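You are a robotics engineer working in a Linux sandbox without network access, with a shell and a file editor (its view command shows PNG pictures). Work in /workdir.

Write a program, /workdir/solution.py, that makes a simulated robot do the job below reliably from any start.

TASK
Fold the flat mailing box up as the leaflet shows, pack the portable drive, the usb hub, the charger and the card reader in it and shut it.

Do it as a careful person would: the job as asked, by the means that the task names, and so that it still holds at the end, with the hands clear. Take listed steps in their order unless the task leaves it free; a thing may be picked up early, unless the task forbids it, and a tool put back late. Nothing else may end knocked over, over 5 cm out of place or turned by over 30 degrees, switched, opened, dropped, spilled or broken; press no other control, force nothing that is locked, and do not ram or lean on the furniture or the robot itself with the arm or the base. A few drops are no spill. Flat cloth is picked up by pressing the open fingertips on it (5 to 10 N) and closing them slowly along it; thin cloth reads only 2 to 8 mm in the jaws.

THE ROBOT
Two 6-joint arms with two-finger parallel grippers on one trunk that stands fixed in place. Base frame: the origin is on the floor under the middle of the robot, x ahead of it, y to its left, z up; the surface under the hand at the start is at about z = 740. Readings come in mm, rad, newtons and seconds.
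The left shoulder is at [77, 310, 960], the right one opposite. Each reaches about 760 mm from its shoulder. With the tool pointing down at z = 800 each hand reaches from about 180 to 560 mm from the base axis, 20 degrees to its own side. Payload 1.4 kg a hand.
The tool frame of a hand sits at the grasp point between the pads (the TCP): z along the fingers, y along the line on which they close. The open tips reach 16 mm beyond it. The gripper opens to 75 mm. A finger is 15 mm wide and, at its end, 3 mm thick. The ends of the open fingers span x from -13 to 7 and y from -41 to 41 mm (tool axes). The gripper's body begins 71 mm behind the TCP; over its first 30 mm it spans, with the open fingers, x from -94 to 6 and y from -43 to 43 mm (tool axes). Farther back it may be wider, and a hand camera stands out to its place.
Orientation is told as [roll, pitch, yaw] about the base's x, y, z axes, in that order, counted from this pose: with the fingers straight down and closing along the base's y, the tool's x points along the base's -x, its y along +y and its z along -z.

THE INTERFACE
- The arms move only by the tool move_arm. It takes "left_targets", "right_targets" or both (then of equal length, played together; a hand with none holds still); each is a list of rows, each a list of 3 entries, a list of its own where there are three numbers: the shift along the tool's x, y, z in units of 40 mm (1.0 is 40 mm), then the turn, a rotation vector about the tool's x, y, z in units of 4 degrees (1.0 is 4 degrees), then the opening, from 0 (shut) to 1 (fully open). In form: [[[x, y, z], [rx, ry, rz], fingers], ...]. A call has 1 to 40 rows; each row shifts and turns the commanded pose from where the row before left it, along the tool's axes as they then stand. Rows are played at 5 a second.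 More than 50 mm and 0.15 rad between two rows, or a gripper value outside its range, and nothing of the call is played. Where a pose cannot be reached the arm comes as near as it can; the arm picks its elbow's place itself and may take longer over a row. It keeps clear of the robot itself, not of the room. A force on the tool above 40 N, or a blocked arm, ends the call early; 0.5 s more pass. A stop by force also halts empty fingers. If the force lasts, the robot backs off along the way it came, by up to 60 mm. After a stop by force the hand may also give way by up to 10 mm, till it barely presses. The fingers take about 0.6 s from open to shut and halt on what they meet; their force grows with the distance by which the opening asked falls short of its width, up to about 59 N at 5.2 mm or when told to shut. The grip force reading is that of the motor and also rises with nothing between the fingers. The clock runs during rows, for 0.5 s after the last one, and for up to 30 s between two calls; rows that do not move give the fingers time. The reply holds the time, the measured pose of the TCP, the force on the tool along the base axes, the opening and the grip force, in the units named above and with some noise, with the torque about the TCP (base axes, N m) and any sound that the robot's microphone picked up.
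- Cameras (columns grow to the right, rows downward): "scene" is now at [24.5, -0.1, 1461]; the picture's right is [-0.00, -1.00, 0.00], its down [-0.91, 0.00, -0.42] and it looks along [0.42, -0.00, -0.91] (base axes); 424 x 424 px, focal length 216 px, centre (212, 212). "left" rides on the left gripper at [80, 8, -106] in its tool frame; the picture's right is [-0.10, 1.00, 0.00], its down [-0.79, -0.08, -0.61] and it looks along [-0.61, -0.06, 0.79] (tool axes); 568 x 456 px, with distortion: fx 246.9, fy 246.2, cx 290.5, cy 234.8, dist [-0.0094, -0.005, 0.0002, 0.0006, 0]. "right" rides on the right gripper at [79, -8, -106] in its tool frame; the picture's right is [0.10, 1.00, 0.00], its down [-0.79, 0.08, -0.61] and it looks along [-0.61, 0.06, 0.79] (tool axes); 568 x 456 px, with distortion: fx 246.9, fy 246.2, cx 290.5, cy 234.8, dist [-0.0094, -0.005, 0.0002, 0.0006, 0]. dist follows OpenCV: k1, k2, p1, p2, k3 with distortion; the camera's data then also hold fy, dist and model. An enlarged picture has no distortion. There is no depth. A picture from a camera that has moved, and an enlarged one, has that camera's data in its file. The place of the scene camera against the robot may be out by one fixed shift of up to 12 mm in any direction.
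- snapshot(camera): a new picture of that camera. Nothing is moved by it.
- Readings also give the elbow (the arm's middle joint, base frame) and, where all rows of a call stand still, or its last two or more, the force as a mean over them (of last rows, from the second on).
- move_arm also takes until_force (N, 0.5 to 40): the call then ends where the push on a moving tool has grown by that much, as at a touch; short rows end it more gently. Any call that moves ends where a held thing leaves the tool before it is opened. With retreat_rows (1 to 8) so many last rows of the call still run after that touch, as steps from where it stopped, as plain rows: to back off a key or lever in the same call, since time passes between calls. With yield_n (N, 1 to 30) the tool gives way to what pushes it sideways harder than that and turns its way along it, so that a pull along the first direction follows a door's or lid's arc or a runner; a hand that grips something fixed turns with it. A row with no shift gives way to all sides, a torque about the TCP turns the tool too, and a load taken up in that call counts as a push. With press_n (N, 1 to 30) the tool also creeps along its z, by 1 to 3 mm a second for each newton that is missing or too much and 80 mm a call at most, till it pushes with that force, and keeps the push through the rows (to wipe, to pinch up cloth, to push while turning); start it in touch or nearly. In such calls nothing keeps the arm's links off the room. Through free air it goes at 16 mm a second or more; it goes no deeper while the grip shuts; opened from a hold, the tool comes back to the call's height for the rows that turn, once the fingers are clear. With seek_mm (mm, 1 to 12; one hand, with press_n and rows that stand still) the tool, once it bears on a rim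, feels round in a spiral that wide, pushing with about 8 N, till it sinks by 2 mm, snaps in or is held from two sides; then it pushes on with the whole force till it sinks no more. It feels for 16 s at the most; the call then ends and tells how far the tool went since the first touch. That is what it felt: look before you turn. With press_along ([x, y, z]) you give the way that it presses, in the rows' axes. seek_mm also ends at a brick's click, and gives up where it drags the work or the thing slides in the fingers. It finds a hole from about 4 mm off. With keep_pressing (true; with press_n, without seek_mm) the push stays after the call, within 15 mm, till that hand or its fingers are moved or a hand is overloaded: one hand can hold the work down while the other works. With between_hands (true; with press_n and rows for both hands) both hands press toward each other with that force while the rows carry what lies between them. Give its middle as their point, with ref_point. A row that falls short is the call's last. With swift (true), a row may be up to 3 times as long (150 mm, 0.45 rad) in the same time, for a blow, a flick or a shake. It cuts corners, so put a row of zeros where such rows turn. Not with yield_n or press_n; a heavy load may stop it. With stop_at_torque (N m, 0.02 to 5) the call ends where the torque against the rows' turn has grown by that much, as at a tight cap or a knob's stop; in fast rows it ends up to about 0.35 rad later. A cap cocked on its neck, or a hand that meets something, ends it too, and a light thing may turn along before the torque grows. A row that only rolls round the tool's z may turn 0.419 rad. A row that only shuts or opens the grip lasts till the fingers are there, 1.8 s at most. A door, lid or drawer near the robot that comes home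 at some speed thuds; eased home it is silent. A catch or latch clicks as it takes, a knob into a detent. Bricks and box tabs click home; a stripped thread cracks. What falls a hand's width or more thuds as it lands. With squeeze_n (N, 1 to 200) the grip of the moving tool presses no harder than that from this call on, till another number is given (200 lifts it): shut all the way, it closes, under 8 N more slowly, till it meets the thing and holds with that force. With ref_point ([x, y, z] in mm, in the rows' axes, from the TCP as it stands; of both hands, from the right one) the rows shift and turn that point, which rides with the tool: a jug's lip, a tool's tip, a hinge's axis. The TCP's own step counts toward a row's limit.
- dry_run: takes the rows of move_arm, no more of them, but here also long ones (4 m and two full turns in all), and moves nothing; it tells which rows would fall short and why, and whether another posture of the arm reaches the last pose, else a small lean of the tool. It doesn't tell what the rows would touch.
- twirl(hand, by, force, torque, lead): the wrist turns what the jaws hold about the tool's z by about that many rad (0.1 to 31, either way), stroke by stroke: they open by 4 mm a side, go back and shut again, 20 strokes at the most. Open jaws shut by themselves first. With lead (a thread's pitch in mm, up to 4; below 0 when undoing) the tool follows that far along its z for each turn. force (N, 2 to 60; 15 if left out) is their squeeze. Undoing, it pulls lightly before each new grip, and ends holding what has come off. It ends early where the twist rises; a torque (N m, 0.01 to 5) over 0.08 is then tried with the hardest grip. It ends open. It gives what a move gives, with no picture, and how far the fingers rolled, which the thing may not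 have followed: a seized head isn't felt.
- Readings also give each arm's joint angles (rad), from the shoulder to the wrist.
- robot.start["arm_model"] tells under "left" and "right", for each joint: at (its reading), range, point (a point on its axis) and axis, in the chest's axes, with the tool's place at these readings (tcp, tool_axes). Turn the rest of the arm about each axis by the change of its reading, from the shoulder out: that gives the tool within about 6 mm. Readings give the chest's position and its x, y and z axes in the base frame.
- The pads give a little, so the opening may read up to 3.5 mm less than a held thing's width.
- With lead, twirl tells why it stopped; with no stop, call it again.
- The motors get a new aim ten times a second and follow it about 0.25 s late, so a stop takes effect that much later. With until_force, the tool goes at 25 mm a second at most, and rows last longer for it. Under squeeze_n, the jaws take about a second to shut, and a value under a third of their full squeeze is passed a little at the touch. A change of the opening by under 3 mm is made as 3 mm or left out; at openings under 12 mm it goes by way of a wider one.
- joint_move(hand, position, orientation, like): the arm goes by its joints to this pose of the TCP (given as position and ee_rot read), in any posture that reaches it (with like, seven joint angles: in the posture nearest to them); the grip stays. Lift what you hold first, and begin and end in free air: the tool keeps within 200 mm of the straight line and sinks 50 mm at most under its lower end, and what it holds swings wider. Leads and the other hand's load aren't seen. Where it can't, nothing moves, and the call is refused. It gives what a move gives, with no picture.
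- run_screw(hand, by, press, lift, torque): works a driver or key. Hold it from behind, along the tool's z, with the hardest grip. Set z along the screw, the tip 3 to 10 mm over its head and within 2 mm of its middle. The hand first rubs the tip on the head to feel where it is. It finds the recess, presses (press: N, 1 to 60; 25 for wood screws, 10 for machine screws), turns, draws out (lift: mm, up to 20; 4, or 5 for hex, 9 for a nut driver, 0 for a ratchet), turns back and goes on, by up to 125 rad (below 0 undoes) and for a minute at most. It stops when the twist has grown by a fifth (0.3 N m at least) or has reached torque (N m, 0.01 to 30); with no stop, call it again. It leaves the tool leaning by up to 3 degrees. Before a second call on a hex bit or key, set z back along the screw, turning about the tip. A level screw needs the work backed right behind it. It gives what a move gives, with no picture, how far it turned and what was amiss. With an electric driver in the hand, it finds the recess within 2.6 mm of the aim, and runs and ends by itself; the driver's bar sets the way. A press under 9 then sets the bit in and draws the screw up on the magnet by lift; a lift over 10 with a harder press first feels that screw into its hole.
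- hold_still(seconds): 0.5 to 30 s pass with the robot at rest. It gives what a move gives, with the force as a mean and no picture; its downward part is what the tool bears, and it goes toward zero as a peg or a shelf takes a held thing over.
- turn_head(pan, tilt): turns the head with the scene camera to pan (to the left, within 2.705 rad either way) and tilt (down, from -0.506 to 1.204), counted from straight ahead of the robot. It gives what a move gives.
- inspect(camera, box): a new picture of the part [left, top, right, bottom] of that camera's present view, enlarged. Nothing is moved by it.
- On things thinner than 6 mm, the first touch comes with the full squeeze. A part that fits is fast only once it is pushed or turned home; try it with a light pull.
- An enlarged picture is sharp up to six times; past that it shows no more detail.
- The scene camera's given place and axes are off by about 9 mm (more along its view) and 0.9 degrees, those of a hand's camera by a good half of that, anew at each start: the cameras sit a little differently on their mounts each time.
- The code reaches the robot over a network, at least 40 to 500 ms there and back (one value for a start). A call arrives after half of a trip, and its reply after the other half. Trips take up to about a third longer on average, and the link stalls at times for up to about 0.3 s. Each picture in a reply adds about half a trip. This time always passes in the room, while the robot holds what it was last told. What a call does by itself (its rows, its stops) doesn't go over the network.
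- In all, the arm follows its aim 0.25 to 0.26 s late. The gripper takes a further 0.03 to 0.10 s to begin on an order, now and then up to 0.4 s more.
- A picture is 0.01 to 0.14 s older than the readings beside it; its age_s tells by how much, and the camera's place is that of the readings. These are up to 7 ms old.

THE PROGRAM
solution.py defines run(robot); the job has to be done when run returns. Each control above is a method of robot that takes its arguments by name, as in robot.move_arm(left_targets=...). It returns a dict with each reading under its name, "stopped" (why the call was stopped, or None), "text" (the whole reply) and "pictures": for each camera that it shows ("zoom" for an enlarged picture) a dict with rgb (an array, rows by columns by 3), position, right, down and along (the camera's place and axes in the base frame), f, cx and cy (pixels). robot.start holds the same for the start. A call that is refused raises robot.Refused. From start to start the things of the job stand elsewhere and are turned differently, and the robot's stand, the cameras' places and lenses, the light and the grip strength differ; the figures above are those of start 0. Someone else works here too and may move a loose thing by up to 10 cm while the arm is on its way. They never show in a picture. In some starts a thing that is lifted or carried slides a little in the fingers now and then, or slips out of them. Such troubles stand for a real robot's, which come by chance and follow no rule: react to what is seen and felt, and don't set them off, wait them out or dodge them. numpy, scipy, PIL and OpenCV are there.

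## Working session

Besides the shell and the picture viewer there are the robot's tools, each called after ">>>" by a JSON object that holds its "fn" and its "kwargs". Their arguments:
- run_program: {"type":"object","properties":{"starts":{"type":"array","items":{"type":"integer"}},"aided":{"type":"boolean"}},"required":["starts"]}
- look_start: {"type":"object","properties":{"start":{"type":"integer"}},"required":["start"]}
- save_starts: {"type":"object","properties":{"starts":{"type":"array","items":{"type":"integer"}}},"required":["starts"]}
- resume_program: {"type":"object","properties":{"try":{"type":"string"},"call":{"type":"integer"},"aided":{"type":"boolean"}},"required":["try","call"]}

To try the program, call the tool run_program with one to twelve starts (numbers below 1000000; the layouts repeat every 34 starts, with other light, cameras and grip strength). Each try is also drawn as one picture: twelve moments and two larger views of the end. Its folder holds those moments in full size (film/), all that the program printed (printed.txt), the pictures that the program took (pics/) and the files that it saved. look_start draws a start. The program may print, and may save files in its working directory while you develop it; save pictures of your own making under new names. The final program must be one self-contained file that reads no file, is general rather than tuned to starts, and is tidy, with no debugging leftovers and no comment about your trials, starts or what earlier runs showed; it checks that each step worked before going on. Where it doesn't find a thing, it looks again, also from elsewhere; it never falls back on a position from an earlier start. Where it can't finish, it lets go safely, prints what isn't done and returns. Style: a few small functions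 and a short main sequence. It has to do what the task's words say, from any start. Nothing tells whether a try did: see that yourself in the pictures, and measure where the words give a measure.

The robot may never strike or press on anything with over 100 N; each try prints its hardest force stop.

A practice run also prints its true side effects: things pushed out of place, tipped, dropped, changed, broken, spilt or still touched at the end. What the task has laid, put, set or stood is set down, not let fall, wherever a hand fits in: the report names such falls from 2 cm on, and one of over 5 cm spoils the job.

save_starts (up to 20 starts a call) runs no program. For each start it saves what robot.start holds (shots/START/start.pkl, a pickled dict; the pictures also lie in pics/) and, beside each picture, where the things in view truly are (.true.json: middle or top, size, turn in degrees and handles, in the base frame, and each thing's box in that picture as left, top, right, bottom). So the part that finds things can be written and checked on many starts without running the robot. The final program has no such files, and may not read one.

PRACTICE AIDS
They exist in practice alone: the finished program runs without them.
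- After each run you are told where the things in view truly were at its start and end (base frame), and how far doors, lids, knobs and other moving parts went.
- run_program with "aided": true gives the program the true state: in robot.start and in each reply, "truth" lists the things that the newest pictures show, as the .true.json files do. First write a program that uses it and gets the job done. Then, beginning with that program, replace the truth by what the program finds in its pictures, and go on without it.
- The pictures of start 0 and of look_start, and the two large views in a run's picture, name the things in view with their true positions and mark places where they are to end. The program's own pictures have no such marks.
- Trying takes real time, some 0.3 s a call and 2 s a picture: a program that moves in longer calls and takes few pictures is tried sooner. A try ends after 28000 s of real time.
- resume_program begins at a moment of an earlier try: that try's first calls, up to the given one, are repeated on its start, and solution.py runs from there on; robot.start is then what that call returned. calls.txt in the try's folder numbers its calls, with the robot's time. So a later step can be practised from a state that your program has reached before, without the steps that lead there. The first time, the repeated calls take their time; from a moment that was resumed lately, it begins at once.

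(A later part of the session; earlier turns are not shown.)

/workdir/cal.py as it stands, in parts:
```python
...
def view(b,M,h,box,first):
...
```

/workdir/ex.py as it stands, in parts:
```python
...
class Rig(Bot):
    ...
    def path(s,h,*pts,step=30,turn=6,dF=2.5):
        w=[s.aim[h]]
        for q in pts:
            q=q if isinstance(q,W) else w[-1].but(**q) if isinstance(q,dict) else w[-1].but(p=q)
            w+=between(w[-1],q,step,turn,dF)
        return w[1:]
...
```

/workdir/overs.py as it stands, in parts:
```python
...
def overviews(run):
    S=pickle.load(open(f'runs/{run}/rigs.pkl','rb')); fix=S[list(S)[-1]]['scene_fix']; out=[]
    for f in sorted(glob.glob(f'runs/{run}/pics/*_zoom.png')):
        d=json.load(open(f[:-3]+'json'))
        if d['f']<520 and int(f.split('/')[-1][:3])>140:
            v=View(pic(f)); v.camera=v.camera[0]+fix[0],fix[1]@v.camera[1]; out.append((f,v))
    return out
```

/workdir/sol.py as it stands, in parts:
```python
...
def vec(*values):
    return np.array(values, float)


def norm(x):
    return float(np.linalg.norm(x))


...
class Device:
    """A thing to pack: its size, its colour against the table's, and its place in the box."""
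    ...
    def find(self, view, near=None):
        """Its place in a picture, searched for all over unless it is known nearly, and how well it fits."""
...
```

```bash
cd /workdir && ls src && wc -l src/*.py && cat src/c_see.py
```

```text
a_base.py
b_arm.py
c_see.py
d_rig.py
e_calibrate.py
f_hold.py
g_tray.py
h_items.py
i_lid.py
j_main.py
  139 src/a_base.py
  152 src/b_arm.py
  319 src/c_see.py
  175 src/d_rig.py
  180 src/e_calibrate.py
   90 src/f_hold.py
  237 src/g_tray.py
  293 src/h_items.py
  164 src/i_lid.py
   65 src/j_main.py
 1814 total
# ------------------------------------------------------------------------------------ pictures

CARD_HUE = 0.105
EDGE_MIN, EDGE_OFF = 0.6, 0


class View:
    """A picture, its camera, and its colours as log(red/green), log(blue/green), log(light)."""

    def __init__(self, picture):
        self.picture = picture
        left, _, right = np.linalg.svd(vec(picture['right'], picture['down'], picture['along']).T)
        self.camera = vec(*picture['position']), left @ right
        rgb = cv2.GaussianBlur(picture['rgb'].astype(np.float32), (0, 0), 0.8) + 1
        self.light = rgb.mean(2)
        self.colour = np.log(np.dstack([rgb[..., 0] / rgb[..., 1], rgb[..., 2] / rgb[..., 1], self.light]))

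    def pose_in(self, p, axes):
        return axes.T @ (self.camera[0] - p), axes.T @ self.camera[1]

    def project(self, points, camera=None):
        at, axes = camera or self.camera
        local, picture = (points - at) @ axes, self.picture
        x, y = (local[..., k] / np.maximum(local[..., 2], 1) for k in (0, 1))
        if 'dist' in picture:
            k1, k2, p1, p2, k3 = picture['dist']
            r2 = np.minimum(x * x + y * y, 4)
            bulge = 1 + k1 * r2 + k2 * r2 ** 2 + k3 * r2 ** 3
            x, y = (x * bulge + 2 * p1 * x * y + p2 * (r2 + 2 * x * x),
                    y * bulge + p1 * (r2 + 2 * y * y) + 2 * p2 * x * y)
        return np.stack([picture['cx'] + picture['f'] * x - 0.5,
                         picture['cy'] + picture.get('fy', picture['f']) * y - 0.5], -1)

    @cached_property
    def table_colour(self):
        grid = np.stack(np.meshgrid(np.arange(270, 640, 6), np.arange(-280, 280, 6), [TABLE]), -1)
        pixels = self.project(grid.reshape(-1, 3))
        colours = np.stack([sample(self.colour[..., k], pixels) for k in range(3)], -1)
        if np.isnan(colours).mean() > 0.96:
            colours = self.colour[::6, ::6].reshape(-1, 3)
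        colours = colours[colours[:, 2] > np.nanpercentile(colours[:, 2], 95) - 0.8]
        colours = colours[colours[:, 1] < np.percentile(colours[:, 1], 40) + 0.13]
        near = abs(colours[:, 0] - np.percentile(colours[:, 0], 20)) < 0.03
        return np.median(colours[near], 0).astype(np.float32)

    @cached_property
    def tones(self):
        return self.colour - self.table_colour

    def cover(self, solids, shape, scale=1):
        """Mask of the pixels that convex solids (given by their corners) cover."""
        mask = np.zeros(shape, np.uint8)
        pixels = np.int32(np.round(((self.project(np.concatenate(solids)) + 0.5) * scale - 0.5) * 16))
        for corners in np.split(pixels, np.cumsum([len(solid) for solid in solids])[:-1]):
            cv2.fillConvexPoly(mask, cv2.convexHull(corners), 1, cv2.LINE_8, 4)
        return mask


def sample(image, pixels, outside=np.nan):
    return map_coordinates(image, [pixels[..., 1], pixels[..., 0]], order=1, cval=outside)


def masked_sum(image, mask):
    return cv2.mean(image, mask)[0] * cv2.countNonZero(mask)


def match(likeness, mask, ring=7):
    """How well a mask fits a map of likeness (1 for, -1 against), near its rim: 1 at best."""
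    disc = np.ones((2 * ring + 1,) * 2, np.uint8)
    inner, outer = mask - cv2.erode(mask, disc), cv2.dilate(mask, disc) - mask
    return (cv2.mean(likeness, inner)[0] - cv2.mean(likeness, outer)[0]) / 2


CELL = 4
GRID = np.stack(np.meshgrid(np.arange(0, 950, CELL), np.arange(-550, 550, CELL), [TABLE], indexing='ij'), -1)[:, :, 0]


def from_above(view, image, height=0, outside=-1):
    """An image of a view, laid out on the grid of the table."""
    return np.float32(sample(image, view.project(GRID + height * UP), outside))


def grid_mask(outline, origin=GRID[0, 0], shape=GRID.shape[:2]):
    corners = np.round((outline[:, :2] - origin[:2])[:, ::-1] / CELL * 16)
    return cv2.fillPoly(np.zeros(shape, np.uint8), [np.int32(corners)], 1, shift=4)


def stamp(outline, yaw):
    """Mask of a turned outline, with its origin in the middle."""
    half = int(np.linalg.norm(outline, axis=1).max() / CELL) + 7
    return grid_mask(outline @ rot(UP, yaw)[:2, :2].T, -CELL * vec(half, half), (2 * half + 1,) * 2)


def search_table(likeness, outline, yaws):
    """Yield the places on the grid where an outline fits a map of likeness, the best first."""
    scores, disc = [], np.ones((9, 9), np.uint8)
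    for yaw in yaws:
        mask = stamp(outline, yaw)
        inner, outer = mask - cv2.erode(mask, disc), cv2.dilate(mask, disc) - mask
        pattern = np.float32((mask / mask.sum() + inner / inner.sum()) / 4 - outer / outer.sum() / 2)
        scores.append(cv2.filter2D(likeness, -1, pattern, borderType=cv2.BORDER_REPLICATE))
    scores = np.array(scores)
    while True:
        turn, row, column = np.unravel_index(scores.argmax(), scores.shape)
        yield vec(*GRID[row, column, :2], yaws[turn])
        scores[:, np.linalg.norm(GRID - GRID[row, column], axis=-1) < 70] = -1


def card_map(view):
    """1 where a picture shows card, -1 where it shows table, 0 where it shows something else."""
    hue, blue, light = np.moveaxis(view.tones, -1, 0)
    plain = (light > -1.1) & (hue < 0.36) & (hue > -0.2) & ((blue < 0.1) | (light > -0.4) & (hue < 0.04))
    return np.float32(np.clip((hue / CARD_HUE - 0.5) * 3, -1, 1) * plain)


def dark_lines(view):
    """0 to 1: how much a pixel looks like the dark cut edge of corrugated card."""
    light = view.colour[..., 2]
    ridge = cv2.morphologyEx(light, cv2.MORPH_BLACKHAT, np.ones((7, 7), np.uint8))
    return np.clip(cv2.GaussianBlur(ridge, (0, 0), 1.0) / 0.3, 0, 1)


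# ------------------------------------------------------------------------------------ the box

def mirrored(half):
    return half + [(u, -v) for u, v in reversed(half)]


def make_panels():
    """Name: (parent, a point of the crease, the way it points when flat, outline)."""
    panels = {
        'base': (None, (0, 0), U, mirrored([(71.6, 101.6), (-71.6, 101.6)])),
        'front': ('base', (-71.6, 0), -U, mirrored([(-71.6, 102), (-116.6, 102)])),
        'top': ('front', (-116.6, 0), -U, mirrored([(-116.6, 98.5), (-123.3, 98.5)])),
        'inner': ('top', (-123.3, 0), -U, mirrored([(-123.3, 98.5), (-165.5, 96)])),
        'back': ('base', (71.6, 0), U, mirrored([(71.6, 101.5), (117, 101.5)])),
        'lid': ('back', (117, 0), U, mirrored([(117, 98), (251, 98)])),
        'tuck': ('lid', (251, 0), U, mirrored([(251, 92), (289, 82)]))}
    sided = {
        'side': ('base', (0, 101.6), V, [(-68.2, 101.6), (-68.2, 146.7), (68.2, 146.7), (68.2, 101.6)]),
        'front ear': ('side', (-68.2, 0), -U,
                      [(-68.2, 103.5), (-127.5, 103.5), (-127.5, 134), (-108, 145), (-68.2, 145)]),
        'back ear': ('side', (68.2, 0), U, [(68.2, 104), (122, 105), (122, 135), (104, 145), (68.2, 145)]),
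        'wing': ('lid', (0, 97), V, [(123, 97), (124, 102), (129.5, 109.5), (139, 118), (152, 127),
                                     (165, 134.5), (231, 134.5), (245, 97)])}
    for side, (name, (parent, point, out, outline)) in itertools.product(HANDS, sided.items()):
        panels[name, side] = ((parent, side) if parent == 'side' else parent, (point[0], side * point[1]),
                              out * [1, side, 1], [(u, side * v) for u, v in outline])
    return {name: (parent, vec(*point, CARD / 2), np.cross(out, UP),
                   np.array([(u, v, CARD / 2) for u, v in outline]))
            for name, (parent, point, out, outline) in panels.items()}


PANELS = make_panels()
FOLD_LIMITS = dict(front=92, top=95, inner=110, back=92, lid=95, tuck=105)
# The left half of the flat blank's outline.
BLANK = [(289, 0), (289, 82), (251, 91.5), (251, 98), (245, 98), (231, 134.5), (165, 134.5), (152, 127),
         (139, 118), (129.5, 109.5), (124, 102), (123, 98), (122, 105), (122, 135), (104, 145), (69, 145),
         (69, 146.7), (-69, 146.7), (-69, 145), (-108, 145), (-127.5, 134), (-127.5, 103.5), (-118, 102.5),
         (-118, 98.5), (-165, 96), (-165, 0)]
# Corners of the cut edges that show as dark lines on a panel that stands.
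CUT_EDGES = {'side': (1, 2), 'front ear': (2, 3, 4), 'back ear': (2, 3, 4), 'wing': (2, 3, 4, 5, 6, 7)}


def blank_outline(place):
    """Points along the flat blank's upper edge, and the outward normals there."""
    points, normals = [], []
    for start, end in zip(np.array(BLANK[:-1]), np.array(BLANK[1:])):
        length = norm(end - start)
        if length >= 9:
            along = (end - start) / length
            for s, side in itertools.product(np.linspace(2.5, length - 2.5, int(length / 4)), HANDS):
                u, v = start + along * s
                points.append((u, side * v, CARD))
                normals.append((along[1], -side * along[0], 0))
    return placed(place, points), np.array(normals) @ frame(place)[1].T


def along_line(corners, spacing):
    return np.concatenate([np.linspace(a, b, int(norm(b - a) / spacing) + 2)[:-1]
                           for a, b in zip(corners[:-1], corners[1:])])


class Box:
    """Where the box stands and how far each of its creases is folded."""

    def __init__(self, place, folds=None):
        self.place = vec(*place)
        self.folds = dict.fromkeys(PANELS, 0.0) | (folds or {})

    def poses(self):
        """For each panel, the turn and shift that take it from the flat blank to the base frame."""
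        poses = {None: frame(self.place)[::-1]}
        for name, (parent, point, axis, _) in PANELS.items():
            turned, shift = poses[parent]
            folded = turned @ rot(axis, self.folds[name])
            poses[name] = folded, shift + (turned - folded) @ point
        return poses

    def solids(self, poses=None):
        poses, half = poses or self.poses(), UP * CARD / 2
        return [np.r_[outline + half, outline - half] @ poses[name][0].T + poses[name][1]
                for name, (_, _, _, outline) in PANELS.items()]

    def points(self):
        """Points all over the panels."""
        sheets = [along_line(np.r_[solid, solid[:1]][:len(solid) // 2 + 1] * k + (1 - k) * solid.mean(0), 7)
                  for solid in self.solids() for k in np.linspace(0.1, 1, 7)]
        return np.concatenate(sheets)

    def cut_edges(self, view, poses, names):
        """Pixels along those cut edges of the side walls and the panels named that face the camera."""
        pixels = [np.zeros((0, 2))]
        for name, edge in EDGE_POINTS.items():
            turned, shift = poses[name]
            points = edge @ turned.T + shift
            sight = view.camera[0] - points[0]
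            if (name in names or name[0] == 'side') and abs(turned[:, 1] @ sight) > EDGE_MIN * norm(sight):
                pixels.append(view.project(points))
        return np.concatenate(pixels)

    def fit(self, view, unknown=(), moved=False):
        """Fit the place, and the folds named unknown, to a picture; tell how well it fits."""
        cards, lines = cv2.resize(card_map(view), None, fx=2, fy=2), dark_lines(view)
        names = list(unknown)

        def score(numbers):
            if any(angle > FOLD_LIMITS.get(name, 130) for name, angle in zip(names, numbers[3:])):
                return -np.inf
            box = Box(numbers[:3], self.folds | dict(zip(names, numbers[3:])))
            poses = box.poses()
            outline = masked_sum(cards, view.cover(box.solids(poses), cards.shape, 2))
            return outline + 25 * (sample(lines, box.cut_edges(view, poses, names), 0) - EDGE_OFF).sum()

        def refined(angles):
            steps, halvings = (vec(32, 32, 12), 4) if moved else (vec(8, 8, 3), 2)
            numbers = np.r_[climb(lambda place: score(np.r_[place, angles]), self.place, steps, halvings)[0], angles]
            for k, name in enumerate(names, 3):
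                tries = [np.r_[numbers[:k], angle, numbers[k + 1:]] for angle in range(-48 * ('ear' in name[0]), 121, 4)]
                numbers = max([numbers] + tries, key=score)
            return climb(score, numbers, [2, 2, 0.8] + [4] * len(names), 3)[0]

        expected = vec(*(self.folds[name] for name in names))
        sprung_back = [0.55 * expected] * ('lid' in names)
        numbers = max(map(refined, [expected, *sprung_back]), key=score)
        self.place = numbers[:3]
        self.folds.update(zip(names, numbers[3:]))
        return match(cards, view.cover(self.solids(), cards.shape, 2), 12)


EDGE_POINTS = {(name, side): along_line(PANELS[name, side][3][list(corners)], 3)
               for name, corners in CUT_EDGES.items() for side in HANDS}


# ------------------------------------------------------------------------------------ the devices

def rectangle(length, width):
    return np.array(mirrored([(length / 2, width / 2), (-length / 2, width / 2)]))


@dataclass(frozen=True)
class Device:
    """A thing to pack: its size, its colour against the table's, and its place in the box."""
    name: str
    length: float
    width: float
    height: float
    tone: tuple
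    slot: tuple

    def outline(self):
        return rectangle(self.length, self.width)

    def solid(self, place):
        return placed(place, [(*corner, z) for z in (0, self.height) for corner in self.outline()])

    def mask(self, *places):
        """The cells of the table's grid that it covers at a place, or on the straight way between two."""
        corners = np.concatenate([self.solid(place)[:4, :2] for place in places])
        return grid_mask(cv2.convexHull(np.float32(corners))[:, 0]) > 0

    def points(self, place):
        across = [np.linspace(-size / 2, size / 2, int(size / 6) + 2) for size in (self.length, self.width)]
        return placed(place, np.stack(np.meshgrid(*across, (2, 9, self.height)), -1).reshape(-1, 3))

    def likeness(self, view):
        """1 where a picture has the device's colour and -1 where it has not."""
        tones, tone = (view.tones * (1, 1, 0.25))[..., :len(self.tone)], vec(*self.tone)
        share = tones @ tone / (tone @ tone)
        astray = np.linalg.norm(tones - share[..., None] * tone, axis=-1) / norm(tone)
        likeness = np.clip(6 * (share - 0.45), -1, 1) - np.clip(10 * (astray / np.maximum(share, 1) - 0.18), 0, 2)
        return np.float32(np.maximum(likeness, -1))

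    def find(self, view, near=None):
        """Its place in a picture, searched for all over unless it is known nearly, and how well it fits."""
        likeness = self.likeness(view)
        fine = cv2.resize(likeness, None, fx=2, fy=2)

        def mask(place):
            return view.cover([self.solid(place)], fine.shape, 2)

        def fitted(start):
            place = climb(lambda place: masked_sum(fine, mask(place)), start, (4, 4, 6), 3)[0]
            pixels = view.project(self.solid(place))
            is_whole = np.all((pixels > 5) & (pixels < np.subtract(likeness.shape[::-1], 5)))
            return place, match(fine, mask(place), 10) * (is_whole or near is not None)

        if near is not None:
            return fitted(near)
        likely = search_table(from_above(view, likeness, self.height), self.outline(), range(0, 180, 15))
        return max(map(fitted, itertools.islice(likely, 3)), key=lambda found: found[1])


DEVICES = (Device('portable drive', 84, 54, 17, (-0.08, 0.21, -0.24), (26, 39)),
           Device('usb hub', 86, 32, 18, (0.83, 0.14), (-31, 39)),
           Device('charger', 52, 40, 20, (-0.84, 0.2), (31, -50)),
           Device('card reader', 66, 40, 16, (0.49, -0.53), (-25, -48)))
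```

```bash
cd /workdir && cat src/j_main.py && cat tmp/t2.py && cat tmp/full_plan.py && cat harness.py
```

```text
# ------------------------------------------------------------------------------------ the job

ROOMY, TURNING, TURNED = vec(345, -10, 0), vec(345, 25, -45), vec(380, 60, -90)


def ensure(rig, what, is_done, act, unknown=(), tries=4):
    """Do a step and look at its result; do it again if it did not work."""
    for _ in range(tries):
        if not is_done():
            attempt(rig, what, act, unknown)
    if not is_done():
        raise GiveUp(what)


def keep_at(rig, *way):
    def is_there():
        return norm((rig.box.place - way[-1])[:2]) < 12 and abs(rig.box.place[2] - way[-1][2]) < 5
    ensure(rig, 'sliding the box into place', is_there, lambda: slide_box(rig, *way))


def fold_tray(rig, first, work):
    """Steps 1 to 6 of the leaflet."""
    box, folds = rig.box, rig.box.folds
    for side in (first, -first):
        clear_way(rig, first, work)
        ensure(rig, 'folding the side walls up', lambda: side_is_up(box, side), lambda: fold_side(rig, side),
               [('side', side), ('front ear', side), ('back ear', side)])
        clear_way(rig, first, work)
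        keep_at(rig, work)
    for side in HANDS:
        ears = [('front ear', side), ('back ear', side)]
        ensure(rig, 'folding the ears in', lambda: all(ear_is_in(box, *ear) for ear in ears),
               lambda: fold_ears(rig, side), [*ears, ('side', side)])
        keep_at(rig, work)
    ensure(rig, 'folding the front wall up', lambda: folds['front'] > 32, lambda: raise_front(rig), ['front'])
    keep_at(rig, work)
    ensure(rig, 'rolling the inner wall over', lambda: is_rolled(box), lambda: roll_front(rig), ['front'])
    clear_way(rig, first, work)
    ensure(rig, 'folding the back wall up', lambda: folds['back'] > 28, lambda: raise_back(rig), ['back', 'lid'])


def shut_box(rig):
    """Steps 7 and 8 of the leaflet."""
    folds = rig.box.folds
    keep_at(rig, ROOMY)
    ensure(rig, 'laying the lid back', lambda: folds['back'] < 22, lambda: lay_lid_back(rig), ['back', 'lid'])
    for side in HANDS:
        ensure(rig, 'folding the lid wings', lambda: folds['wing', side] > 86, lambda: fold_wing(rig, side),
               [('wing', side), 'back'])
    keep_at(rig, TURNING, TURNED)
    ensure(rig, 'folding the tuck flap', lambda: folds['tuck'] > 36, lambda: fold_tuck(rig), ['tuck', 'back'])
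    ensure(rig, 'shutting the lid', lambda: lid_angle(rig.box) > 176, lambda: close_box(rig), ['back', 'lid'], 5)


def run(robot):
    rig = Rig(robot)
    try:
        calibrate(rig)
        fold_tray(rig, *choose_work(rig))
        pack(rig)
        shut_box(rig)
        print('The box is folded, packed and shut.')
    except (GiveUp, Trouble, robot.Refused) as reason:
        print(f'Not done: {reason}, and the steps after it.')
        rig.let_go()
import sys; sys.path.insert(0,'/workdir')
from overs import *
for run in ('098_start12','098_start9','098_start10','098_start14','095_start7','095_start1','095_start2','095_start3'):
    O=overviews(run); Q=np.array([[d.find(v)[1] for d in DEVICES] for f,v in O]); print(run,len(O),'min',Q.min(0),'last',Q[-1])
import sys; sys.path.insert(0,'/workdir')
from harness import *
def plan(rig):
    calibrate(rig)
    first,work=choose_work(rig); print('work',first,work)
    fold_tray(rig,first,work)
    pack(rig)
    shut_box(rig)
    print('ALL DONE')
def run(robot): drive(robot,plan)
"""development only: wraps sol.py with printing and saved states"""
import sys,pickle,copy,time,glob,traceback,inspect
sys.path.insert(0,'/workdir')
import numpy as np, sol, coll
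from sol import *
np.set_printoptions(precision=1,suppress=True,linewidth=200)
N={'front wall':'front','wall top':'top','inner wall':'inner','back wall':'back','lid':'lid','lid flap':'tuck'}
for s,n in HANDS.items(): N.update({f'{n} side':('side',s),f'{n} front ear':('front ear',s),f'{n} back ear':('back ear',s),f'{n} lid wing':('wing',s)})
SHORT={v:''.join(w[0] for w in k.split()).upper() for k,v in N.items()}
FROM=['']; DRY=[]; STATES={}; LOOKS=[]; VERBOSE=[1]; OUT=[]; LAST={}
def truth_of(r):
    T={t['name'].replace('flat mailing box ',''):t for t in r.get('truth',[])}
    folds={N[n]:t['now'] for n,t in T.items() if n in N and 'now' in t}; t=T.get('flat mailing box')
    return folds,(None if t is None else vec(t['centre'][0],t['centre'][1],(t['yaw']+270)%360-180)),T
def changes(r):
    folds,place,T=truth_of(r); out=[f'{SHORT[k]}={v:.0f}' for k,v in folds.items() if abs(LAST.get(k,0)-v)>1.5]
    LAST.update({k:v for k,v in folds.items() if abs(LAST.get(k,0)-v)>1.5})
    if place is not None and (norm(place-LAST.get('place',0))>1.5 or T['flat mailing box']['tilt']):
        LAST['place']=place; out.append(f"@{place[0]:.0f},{place[1]:.0f},{place[2]:.0f}"+(f" tilt{T['flat mailing box']['tilt']}" if T['flat mailing box']['tilt'] else ''))
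    for n in ('portable drive','usb hub','charger','card reader'):
        if n in T:
            p=vec(*T[n]['centre'],T[n]['yaw'])
            if norm(p-LAST.get(n,0))>2.5: LAST[n]=p; out.append(f"{n.split()[-1][:3]}:{p[0]:.0f},{p[1]:.0f},{p[2]-740:.0f},y{p[3]:.0f}"+(f",t{T[n]['tilt']}" if T[n]['tilt'] else ''))
    return ' '.join(out)
def caller():
    fr=[f for f in inspect.stack(0) if f.filename.endswith(('sol.py','solution.py')) and f.function not in('play','move','move_both','swing','swing_joints','<lambda>','<dictcomp>','<listcomp>','commands')]
    return f'{fr[0].function}:{fr[0].lineno}' if fr else '?'
class Spy:
    def __init__(s,robot): s.robot=robot; s.n=0; s.last=robot.start; s.Refused=robot.Refused; s.start=robot.start
    def __getattr__(s,name):
        def call(**k):
            r=getattr(s.robot,name)(**k); s.n+=1; s.last=s.last|r; return r
        return call
_play=Rig.play
def way_gap(rig,poses):
    P={h:[e for _,e in rig.arms[h].rows(poses[h])] if h in poses else [rig.arms[h].told] for h in HANDS}
    if min(norm(a[0]-b[0]) for a in P[LEFT] for b in P[RIGHT])>330: return 99
    return min(coll.gap(*[rig.arms[h].joints(*P[h][min(i,len(P[h])-1)][:2]) for h in HANDS]) for i in range(max(map(len,P.values()))))
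def play(rig,poses,**k):
    wg=way_gap(rig,poses) if DRY else 99
    try: _play(rig,poses,**k)
    except Trouble as e: print('   TROUBLE in play:',e); raise
    finally:
        r=rig.reply; who=caller(); gap=min(wg,coll.gap(rig.joints(LEFT),rig.joints(RIGHT)))
        extra=[l for l in r['text'].split('\n') if not l.startswith(('left_','right_','t:','chest','head','stops so far')) and 'joints allow' not in l]
        free=who.startswith(('park','calibrate')) or inspect.stack(0)[1].function=='swing_joints'
        ch=changes(r)
        if VERBOSE[0] and not free or extra or gap<30 or ch and VERBOSE[0]:
            s=f'{rig.robot.n} {who}'
            for h in ([] if free else poses):
                F=frame(rig.box.place)[1].T@r[HANDS[h]+'_wrist_force']
                s+=f" {HANDS[h][0]}{np.round(rig.tip(h)).astype(int)} lag{np.round(rig.aim(h).p-rig.tip(h)).astype(int)} F{np.round(F).astype(int)}"+(f' o{rig.opening(h):.1f}' if rig.opening(h)>0.5 else '')
            print(' '.join(s.split()).replace('[ ','['),ch,f'GAP{gap:.0f}' if gap<35 else '',*extra)
Rig.play=play
_commands=Arm.commands
def commands(arm,way):
    if DRY:
        bad=[a for a in way if not arm.can(a,0.0)]
        if bad: print('PLATE',caller(),arm.name,len(bad),bad[0].p)
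    return _commands(arm,way)
Arm.commands=commands
def keep(rig):
    STATES[round(rig.robot.last['t'],1)]=copy.deepcopy({k:v for k,v in rig.__dict__.items() if k not in('robot','reply','scene')}|{'cam':rig.scene.camera,'pic':{k:v for k,v in rig.scene.picture.items()}})
_fit=Box.fit
def fit(box,view,unknown=(),moved=False):
    prior=copy.deepcopy(box); t=time.time(); q=_fit(box,view,unknown,moved); r=RIG[0].robot.last
    folds,place,T=truth_of(r); LOOKS.append(dict(pic=view.picture,camera=view.camera,prior=prior,unknown=unknown,moved=moved,folds=folds,place=place,T=T))
    print(f"{RIG[0].robot.n} t{r['t']:.0f} LOOK q{q:.2f} {box.place} true-{'' if place is None else place-box.place}",' '.join(f"{SHORT[k]}={box.folds[k]:.0f}({folds.get(k,np.nan):.0f})" for k in unknown),f'{time.time()-t:.1f}s')
    return q
Box.fit=fit
_look=Rig.look
def look(rig,*a,**k):
    v=_look(rig,*a,**k); keep(rig); return v
Rig.look=look
RIG=[None]
def begin(robot):
    rig=RIG[0]=Rig.__new__(Rig); spy=Spy(robot); t=round(robot.start['t'],1)
    if t<1: rig.__init__(spy); return rig
    for f in sorted(glob.glob(f'/workdir/runs/{FROM[0]}*/rigs.pkl'))[::-1]:
        S=pickle.load(open(f,'rb'))
        for k,st in sorted(S.items(),key=lambda x:abs(x[0]-t)):
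            if abs(k-t)<2.5 and all(norm(st['arms'][h].told[0]-vec(*robot.start[HANDS[h]+'_position']))<25 for h in HANDS):
                print('state from',f,k); rig.__dict__.update(st); rig.robot=spy; rig.reply=robot.start; rig.scene=View(st['pic']); rig.scene.camera=st['cam']; return rig
    raise RuntimeError('no state')
def drive(robot,plan):
    import io,contextlib
    buf=io.StringIO()
    with contextlib.redirect_stdout(buf): drive_(robot,plan)
    open('trace.txt','w').write(buf.getvalue())
    print('\n'.join(l[:200] for l in buf.getvalue().split('\n') if l and (not l[0].isdigit() or 'heard' in l or 'leant' in l)))
def drive_(robot,plan):
    rig=begin(robot); t0=time.time()
    try: plan(rig)
    except Exception as e: print('ENDED',repr(e),[(f.name,f.lineno) for f in traceback.extract_tb(e.__traceback__)][1:])
    finally:
        print(f"end t={rig.robot.last['t']:.0f} calls={rig.robot.n} real={time.time()-t0:.0f} cpu={time.process_time():.0f}")
        pickle.dump(STATES,open('rigs.pkl','wb')); pickle.dump(LOOKS,open('looks.pkl','wb')); pickle.dump(FINDS,open('finds.pkl','wb'))
_find=Device.find; FINDS=[]
def find(d,view,near=None):
    p,q=_find(d,view,near); rig=RIG[0]; folds,place,T=truth_of(rig.robot.last); e=''
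    if place is not None: LAST['off']=place-rig.box.place
    if d.name in T and 'off' in LAST:
        t=T[d.name]; e=p+LAST['off']-vec(*t['centre'][:2],t['yaw']+90); e[2]=(e[2]+90)%180-90; e=np.round(e).astype(int)
    if near is not None: FINDS.append((d.name,view.picture,view.camera,near,p,q))
    if near is not None or q<0.62: print(f"{rig.robot.n} {'HOVER' if near is not None else 'WEAK'} {d.name} q{q:.2f} {p} d{'' if near is None else p-near} err{e}")
    return p,q
Device.find=find
```

```bash
cd /workdir && cat overs.py && cat > tmp/t3.py <<'EOF'
import sys; sys.path.insert(0,'/workdir')
from overs import *
import sol, dataclasses
runs=('098_start12','098_start9','098_start10','098_start14','095_start7','095_start1','095_start2','095_start3')
OV={r:overviews(r) for r in runs}
def mk(w,light,a0):
    def likeness(self, view):
        tones, tone = (view.tones * (1, 1, w)), vec(-0.08,0.21,light*w)
        share = tones @ tone / (tone @ tone)
        astray = np.linalg.norm(tones - share[..., None] * tone, axis=-1) / norm(tone)
        likeness = np.clip(6 * (share - 0.45), -1, 1) - np.clip(10 * (astray / np.maximum(share, 1) - a0), 0, 2)
        return np.float32(np.maximum(likeness, -1))
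    return likeness
for w,l,a0 in ((1,-0.92,0.18),(0.6,-0.92,0.2),(0.5,-0.92,0.25),(0.35,-0.92,0.3),(0.25,-0.96,0.35)):
    sol.Device.likeness=mk(w,l,a0); print(w,l,a0)
    for r in runs:
        R=[DEVICES[0].find(v) for f,v in OV[r]]
        print('  ',r,' '.join(f'{q:.2f}@{p[0]:.0f},{p[1]:.0f}' for p,q in R[:1]+R[-3:]),'min %.2f'%min(q for p,q in R))
EOF
time python3 tmp/t3.py
```

```text
"""all overview pictures of a run, as Views with the calibrated camera"""
import sys,pickle,glob,json,cv2; sys.path.insert(0,'/workdir')
import numpy as np
from sol import *
np.set_printoptions(precision=2,suppress=True,linewidth=200)
def pic(f):
    d=json.load(open(f[:-3]+'json')); d['rgb']=cv2.imread(f)[...,::-1].copy(); return d
def overviews(run):
    S=pickle.load(open(f'runs/{run}/rigs.pkl','rb')); fix=S[list(S)[-1]]['scene_fix']; out=[]
    for f in sorted(glob.glob(f'runs/{run}/pics/*_zoom.png')):
        d=json.load(open(f[:-3]+'json'))
        if d['f']<520 and int(f.split('/')[-1][:3])>140:
            v=View(pic(f)); v.camera=v.camera[0]+fix[0],fix[1]@v.camera[1]; out.append((f,v))
    return out
1 -0.92 0.18
   098_start12 0.76@329,252 0.57@370,18 0.60@370,17 0.58@370,17 min 0.57
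   098_start9 0.81@363,246 0.63@413,57 0.59@412,56 0.56@412,56 min 0.54
   098_start10 0.83@317,106 0.82@286,133 0.82@286,133 0.82@286,133 min 0.82
   098_start14 0.78@346,203 0.78@346,203 0.78@346,203 0.78@346,203 min 0.78
   095_start7 0.78@334,92 0.68@376,-30 0.69@376,-30 0.68@376,-30 min 0.65
   095_start1 0.77@301,241 0.57@388,80 0.58@388,82 0.57@388,82 min 0.54
   095_start2 0.77@366,210 0.59@372,-28 0.58@371,-28 0.58@372,-28 min 0.58
   095_start3 0.77@278,270 0.59@360,74 0.59@360,74 0.60@360,74 min 0.52
0.6 -0.92 0.2
   098_start12 0.75@330,253 0.68@373,17 0.69@372,17 0.70@372,17 min 0.68
   098_start9 0.74@363,246 0.62@412,56 0.63@412,56 0.66@412,56 min 0.61
   098_start10 0.75@316,106 0.75@286,133 0.75@286,133 0.75@286,133 min 0.74
   098_start14 0.74@346,203 0.74@346,203 0.74@346,203 0.74@346,203 min 0.74
   095_start7 0.68@334,92 0.61@378,-30 0.62@376,-30 0.63@376,-30 min 0.61
   095_start1 0.73@301,241 0.69@388,80 0.70@388,80 0.70@387,82 min 0.69
   095_start2 0.73@366,210 0.69@373,-28 0.68@373,-28 0.68@374,-28 min 0.67
   095_start3 0.75@278,270 0.77@360,74 0.77@360,74 0.77@360,74 min 0.74
0.5 -0.92 0.25
   098_start12 0.75@330,253 0.69@373,18 0.69@372,17 0.70@372,17 min 0.69
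   098_start9 0.74@363,247 0.62@412,56 0.63@412,56 0.66@412,56 min 0.62
   098_start10 0.75@316,106 0.76@286,133 0.76@286,133 0.76@286,133 min 0.75
   098_start14 0.74@346,203 0.74@346,203 0.74@346,203 0.74@346,203 min 0.74
   095_start7 0.69@334,92 0.61@378,-30 0.62@378,-30 0.63@378,-30 min 0.61
   095_start1 0.73@301,241 0.69@387,81 0.71@388,80 0.70@386,81 min 0.69
   095_start2 0.73@366,210 0.69@373,-28 0.69@374,-28 0.69@374,-28 min 0.68
   095_start3 0.75@278,270 0.78@360,74 0.78@360,74 0.78@360,74 min 0.75
0.35 -0.92 0.3
   098_start12 0.73@330,253 0.65@373,18 0.66@373,18 0.66@373,17 min 0.65
   098_start9 0.71@363,247 0.57@412,56 0.58@412,56 0.63@412,58 min 0.56
   098_start10 0.74@316,106 0.73@286,134 0.74@286,133 0.74@286,133 min 0.73
   098_start14 0.71@346,203 0.71@346,203 0.71@346,203 0.72@346,203 min 0.71
   095_start7 0.66@334,93 0.57@378,-30 0.58@377,-29 0.58@377,-29 min 0.57
   095_start1 0.72@302,241 0.66@388,80 0.67@388,80 0.67@389,81 min 0.66
   095_start2 0.70@366,210 0.67@374,-28 0.67@374,-28 0.67@374,-28 min 0.66
   095_start3 0.73@279,270 0.73@360,74 0.73@360,74 0.73@360,74 min 0.72
0.25 -0.96 0.35
   098_start12 0.73@330,252 0.67@373,18 0.68@373,18 0.68@373,17 min 0.67
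   098_start9 0.70@363,247 0.61@413,59 0.62@415,58 0.65@412,56 min 0.60
   098_start10 0.74@316,106 0.74@287,134 0.74@287,133 0.74@287,133 min 0.74
   098_start14 0.71@346,203 0.71@346,203 0.71@346,203 0.71@346,203 min 0.71
   095_start7 0.64@336,94 0.59@378,-30 0.60@377,-29 0.60@378,-30 min 0.59
   095_start1 0.71@302,241 0.69@388,80 0.69@388,80 0.68@389,81 min 0.68
   095_start2 0.69@366,210 0.70@374,-28 0.70@374,-28 0.70@374,-28 min 0.69
   095_start3 0.72@279,270 0.76@361,74 0.76@361,74 0.76@361,74 min 0.72
real	2m6.375s
user	2m4.644s
sys	0m1.891s
```

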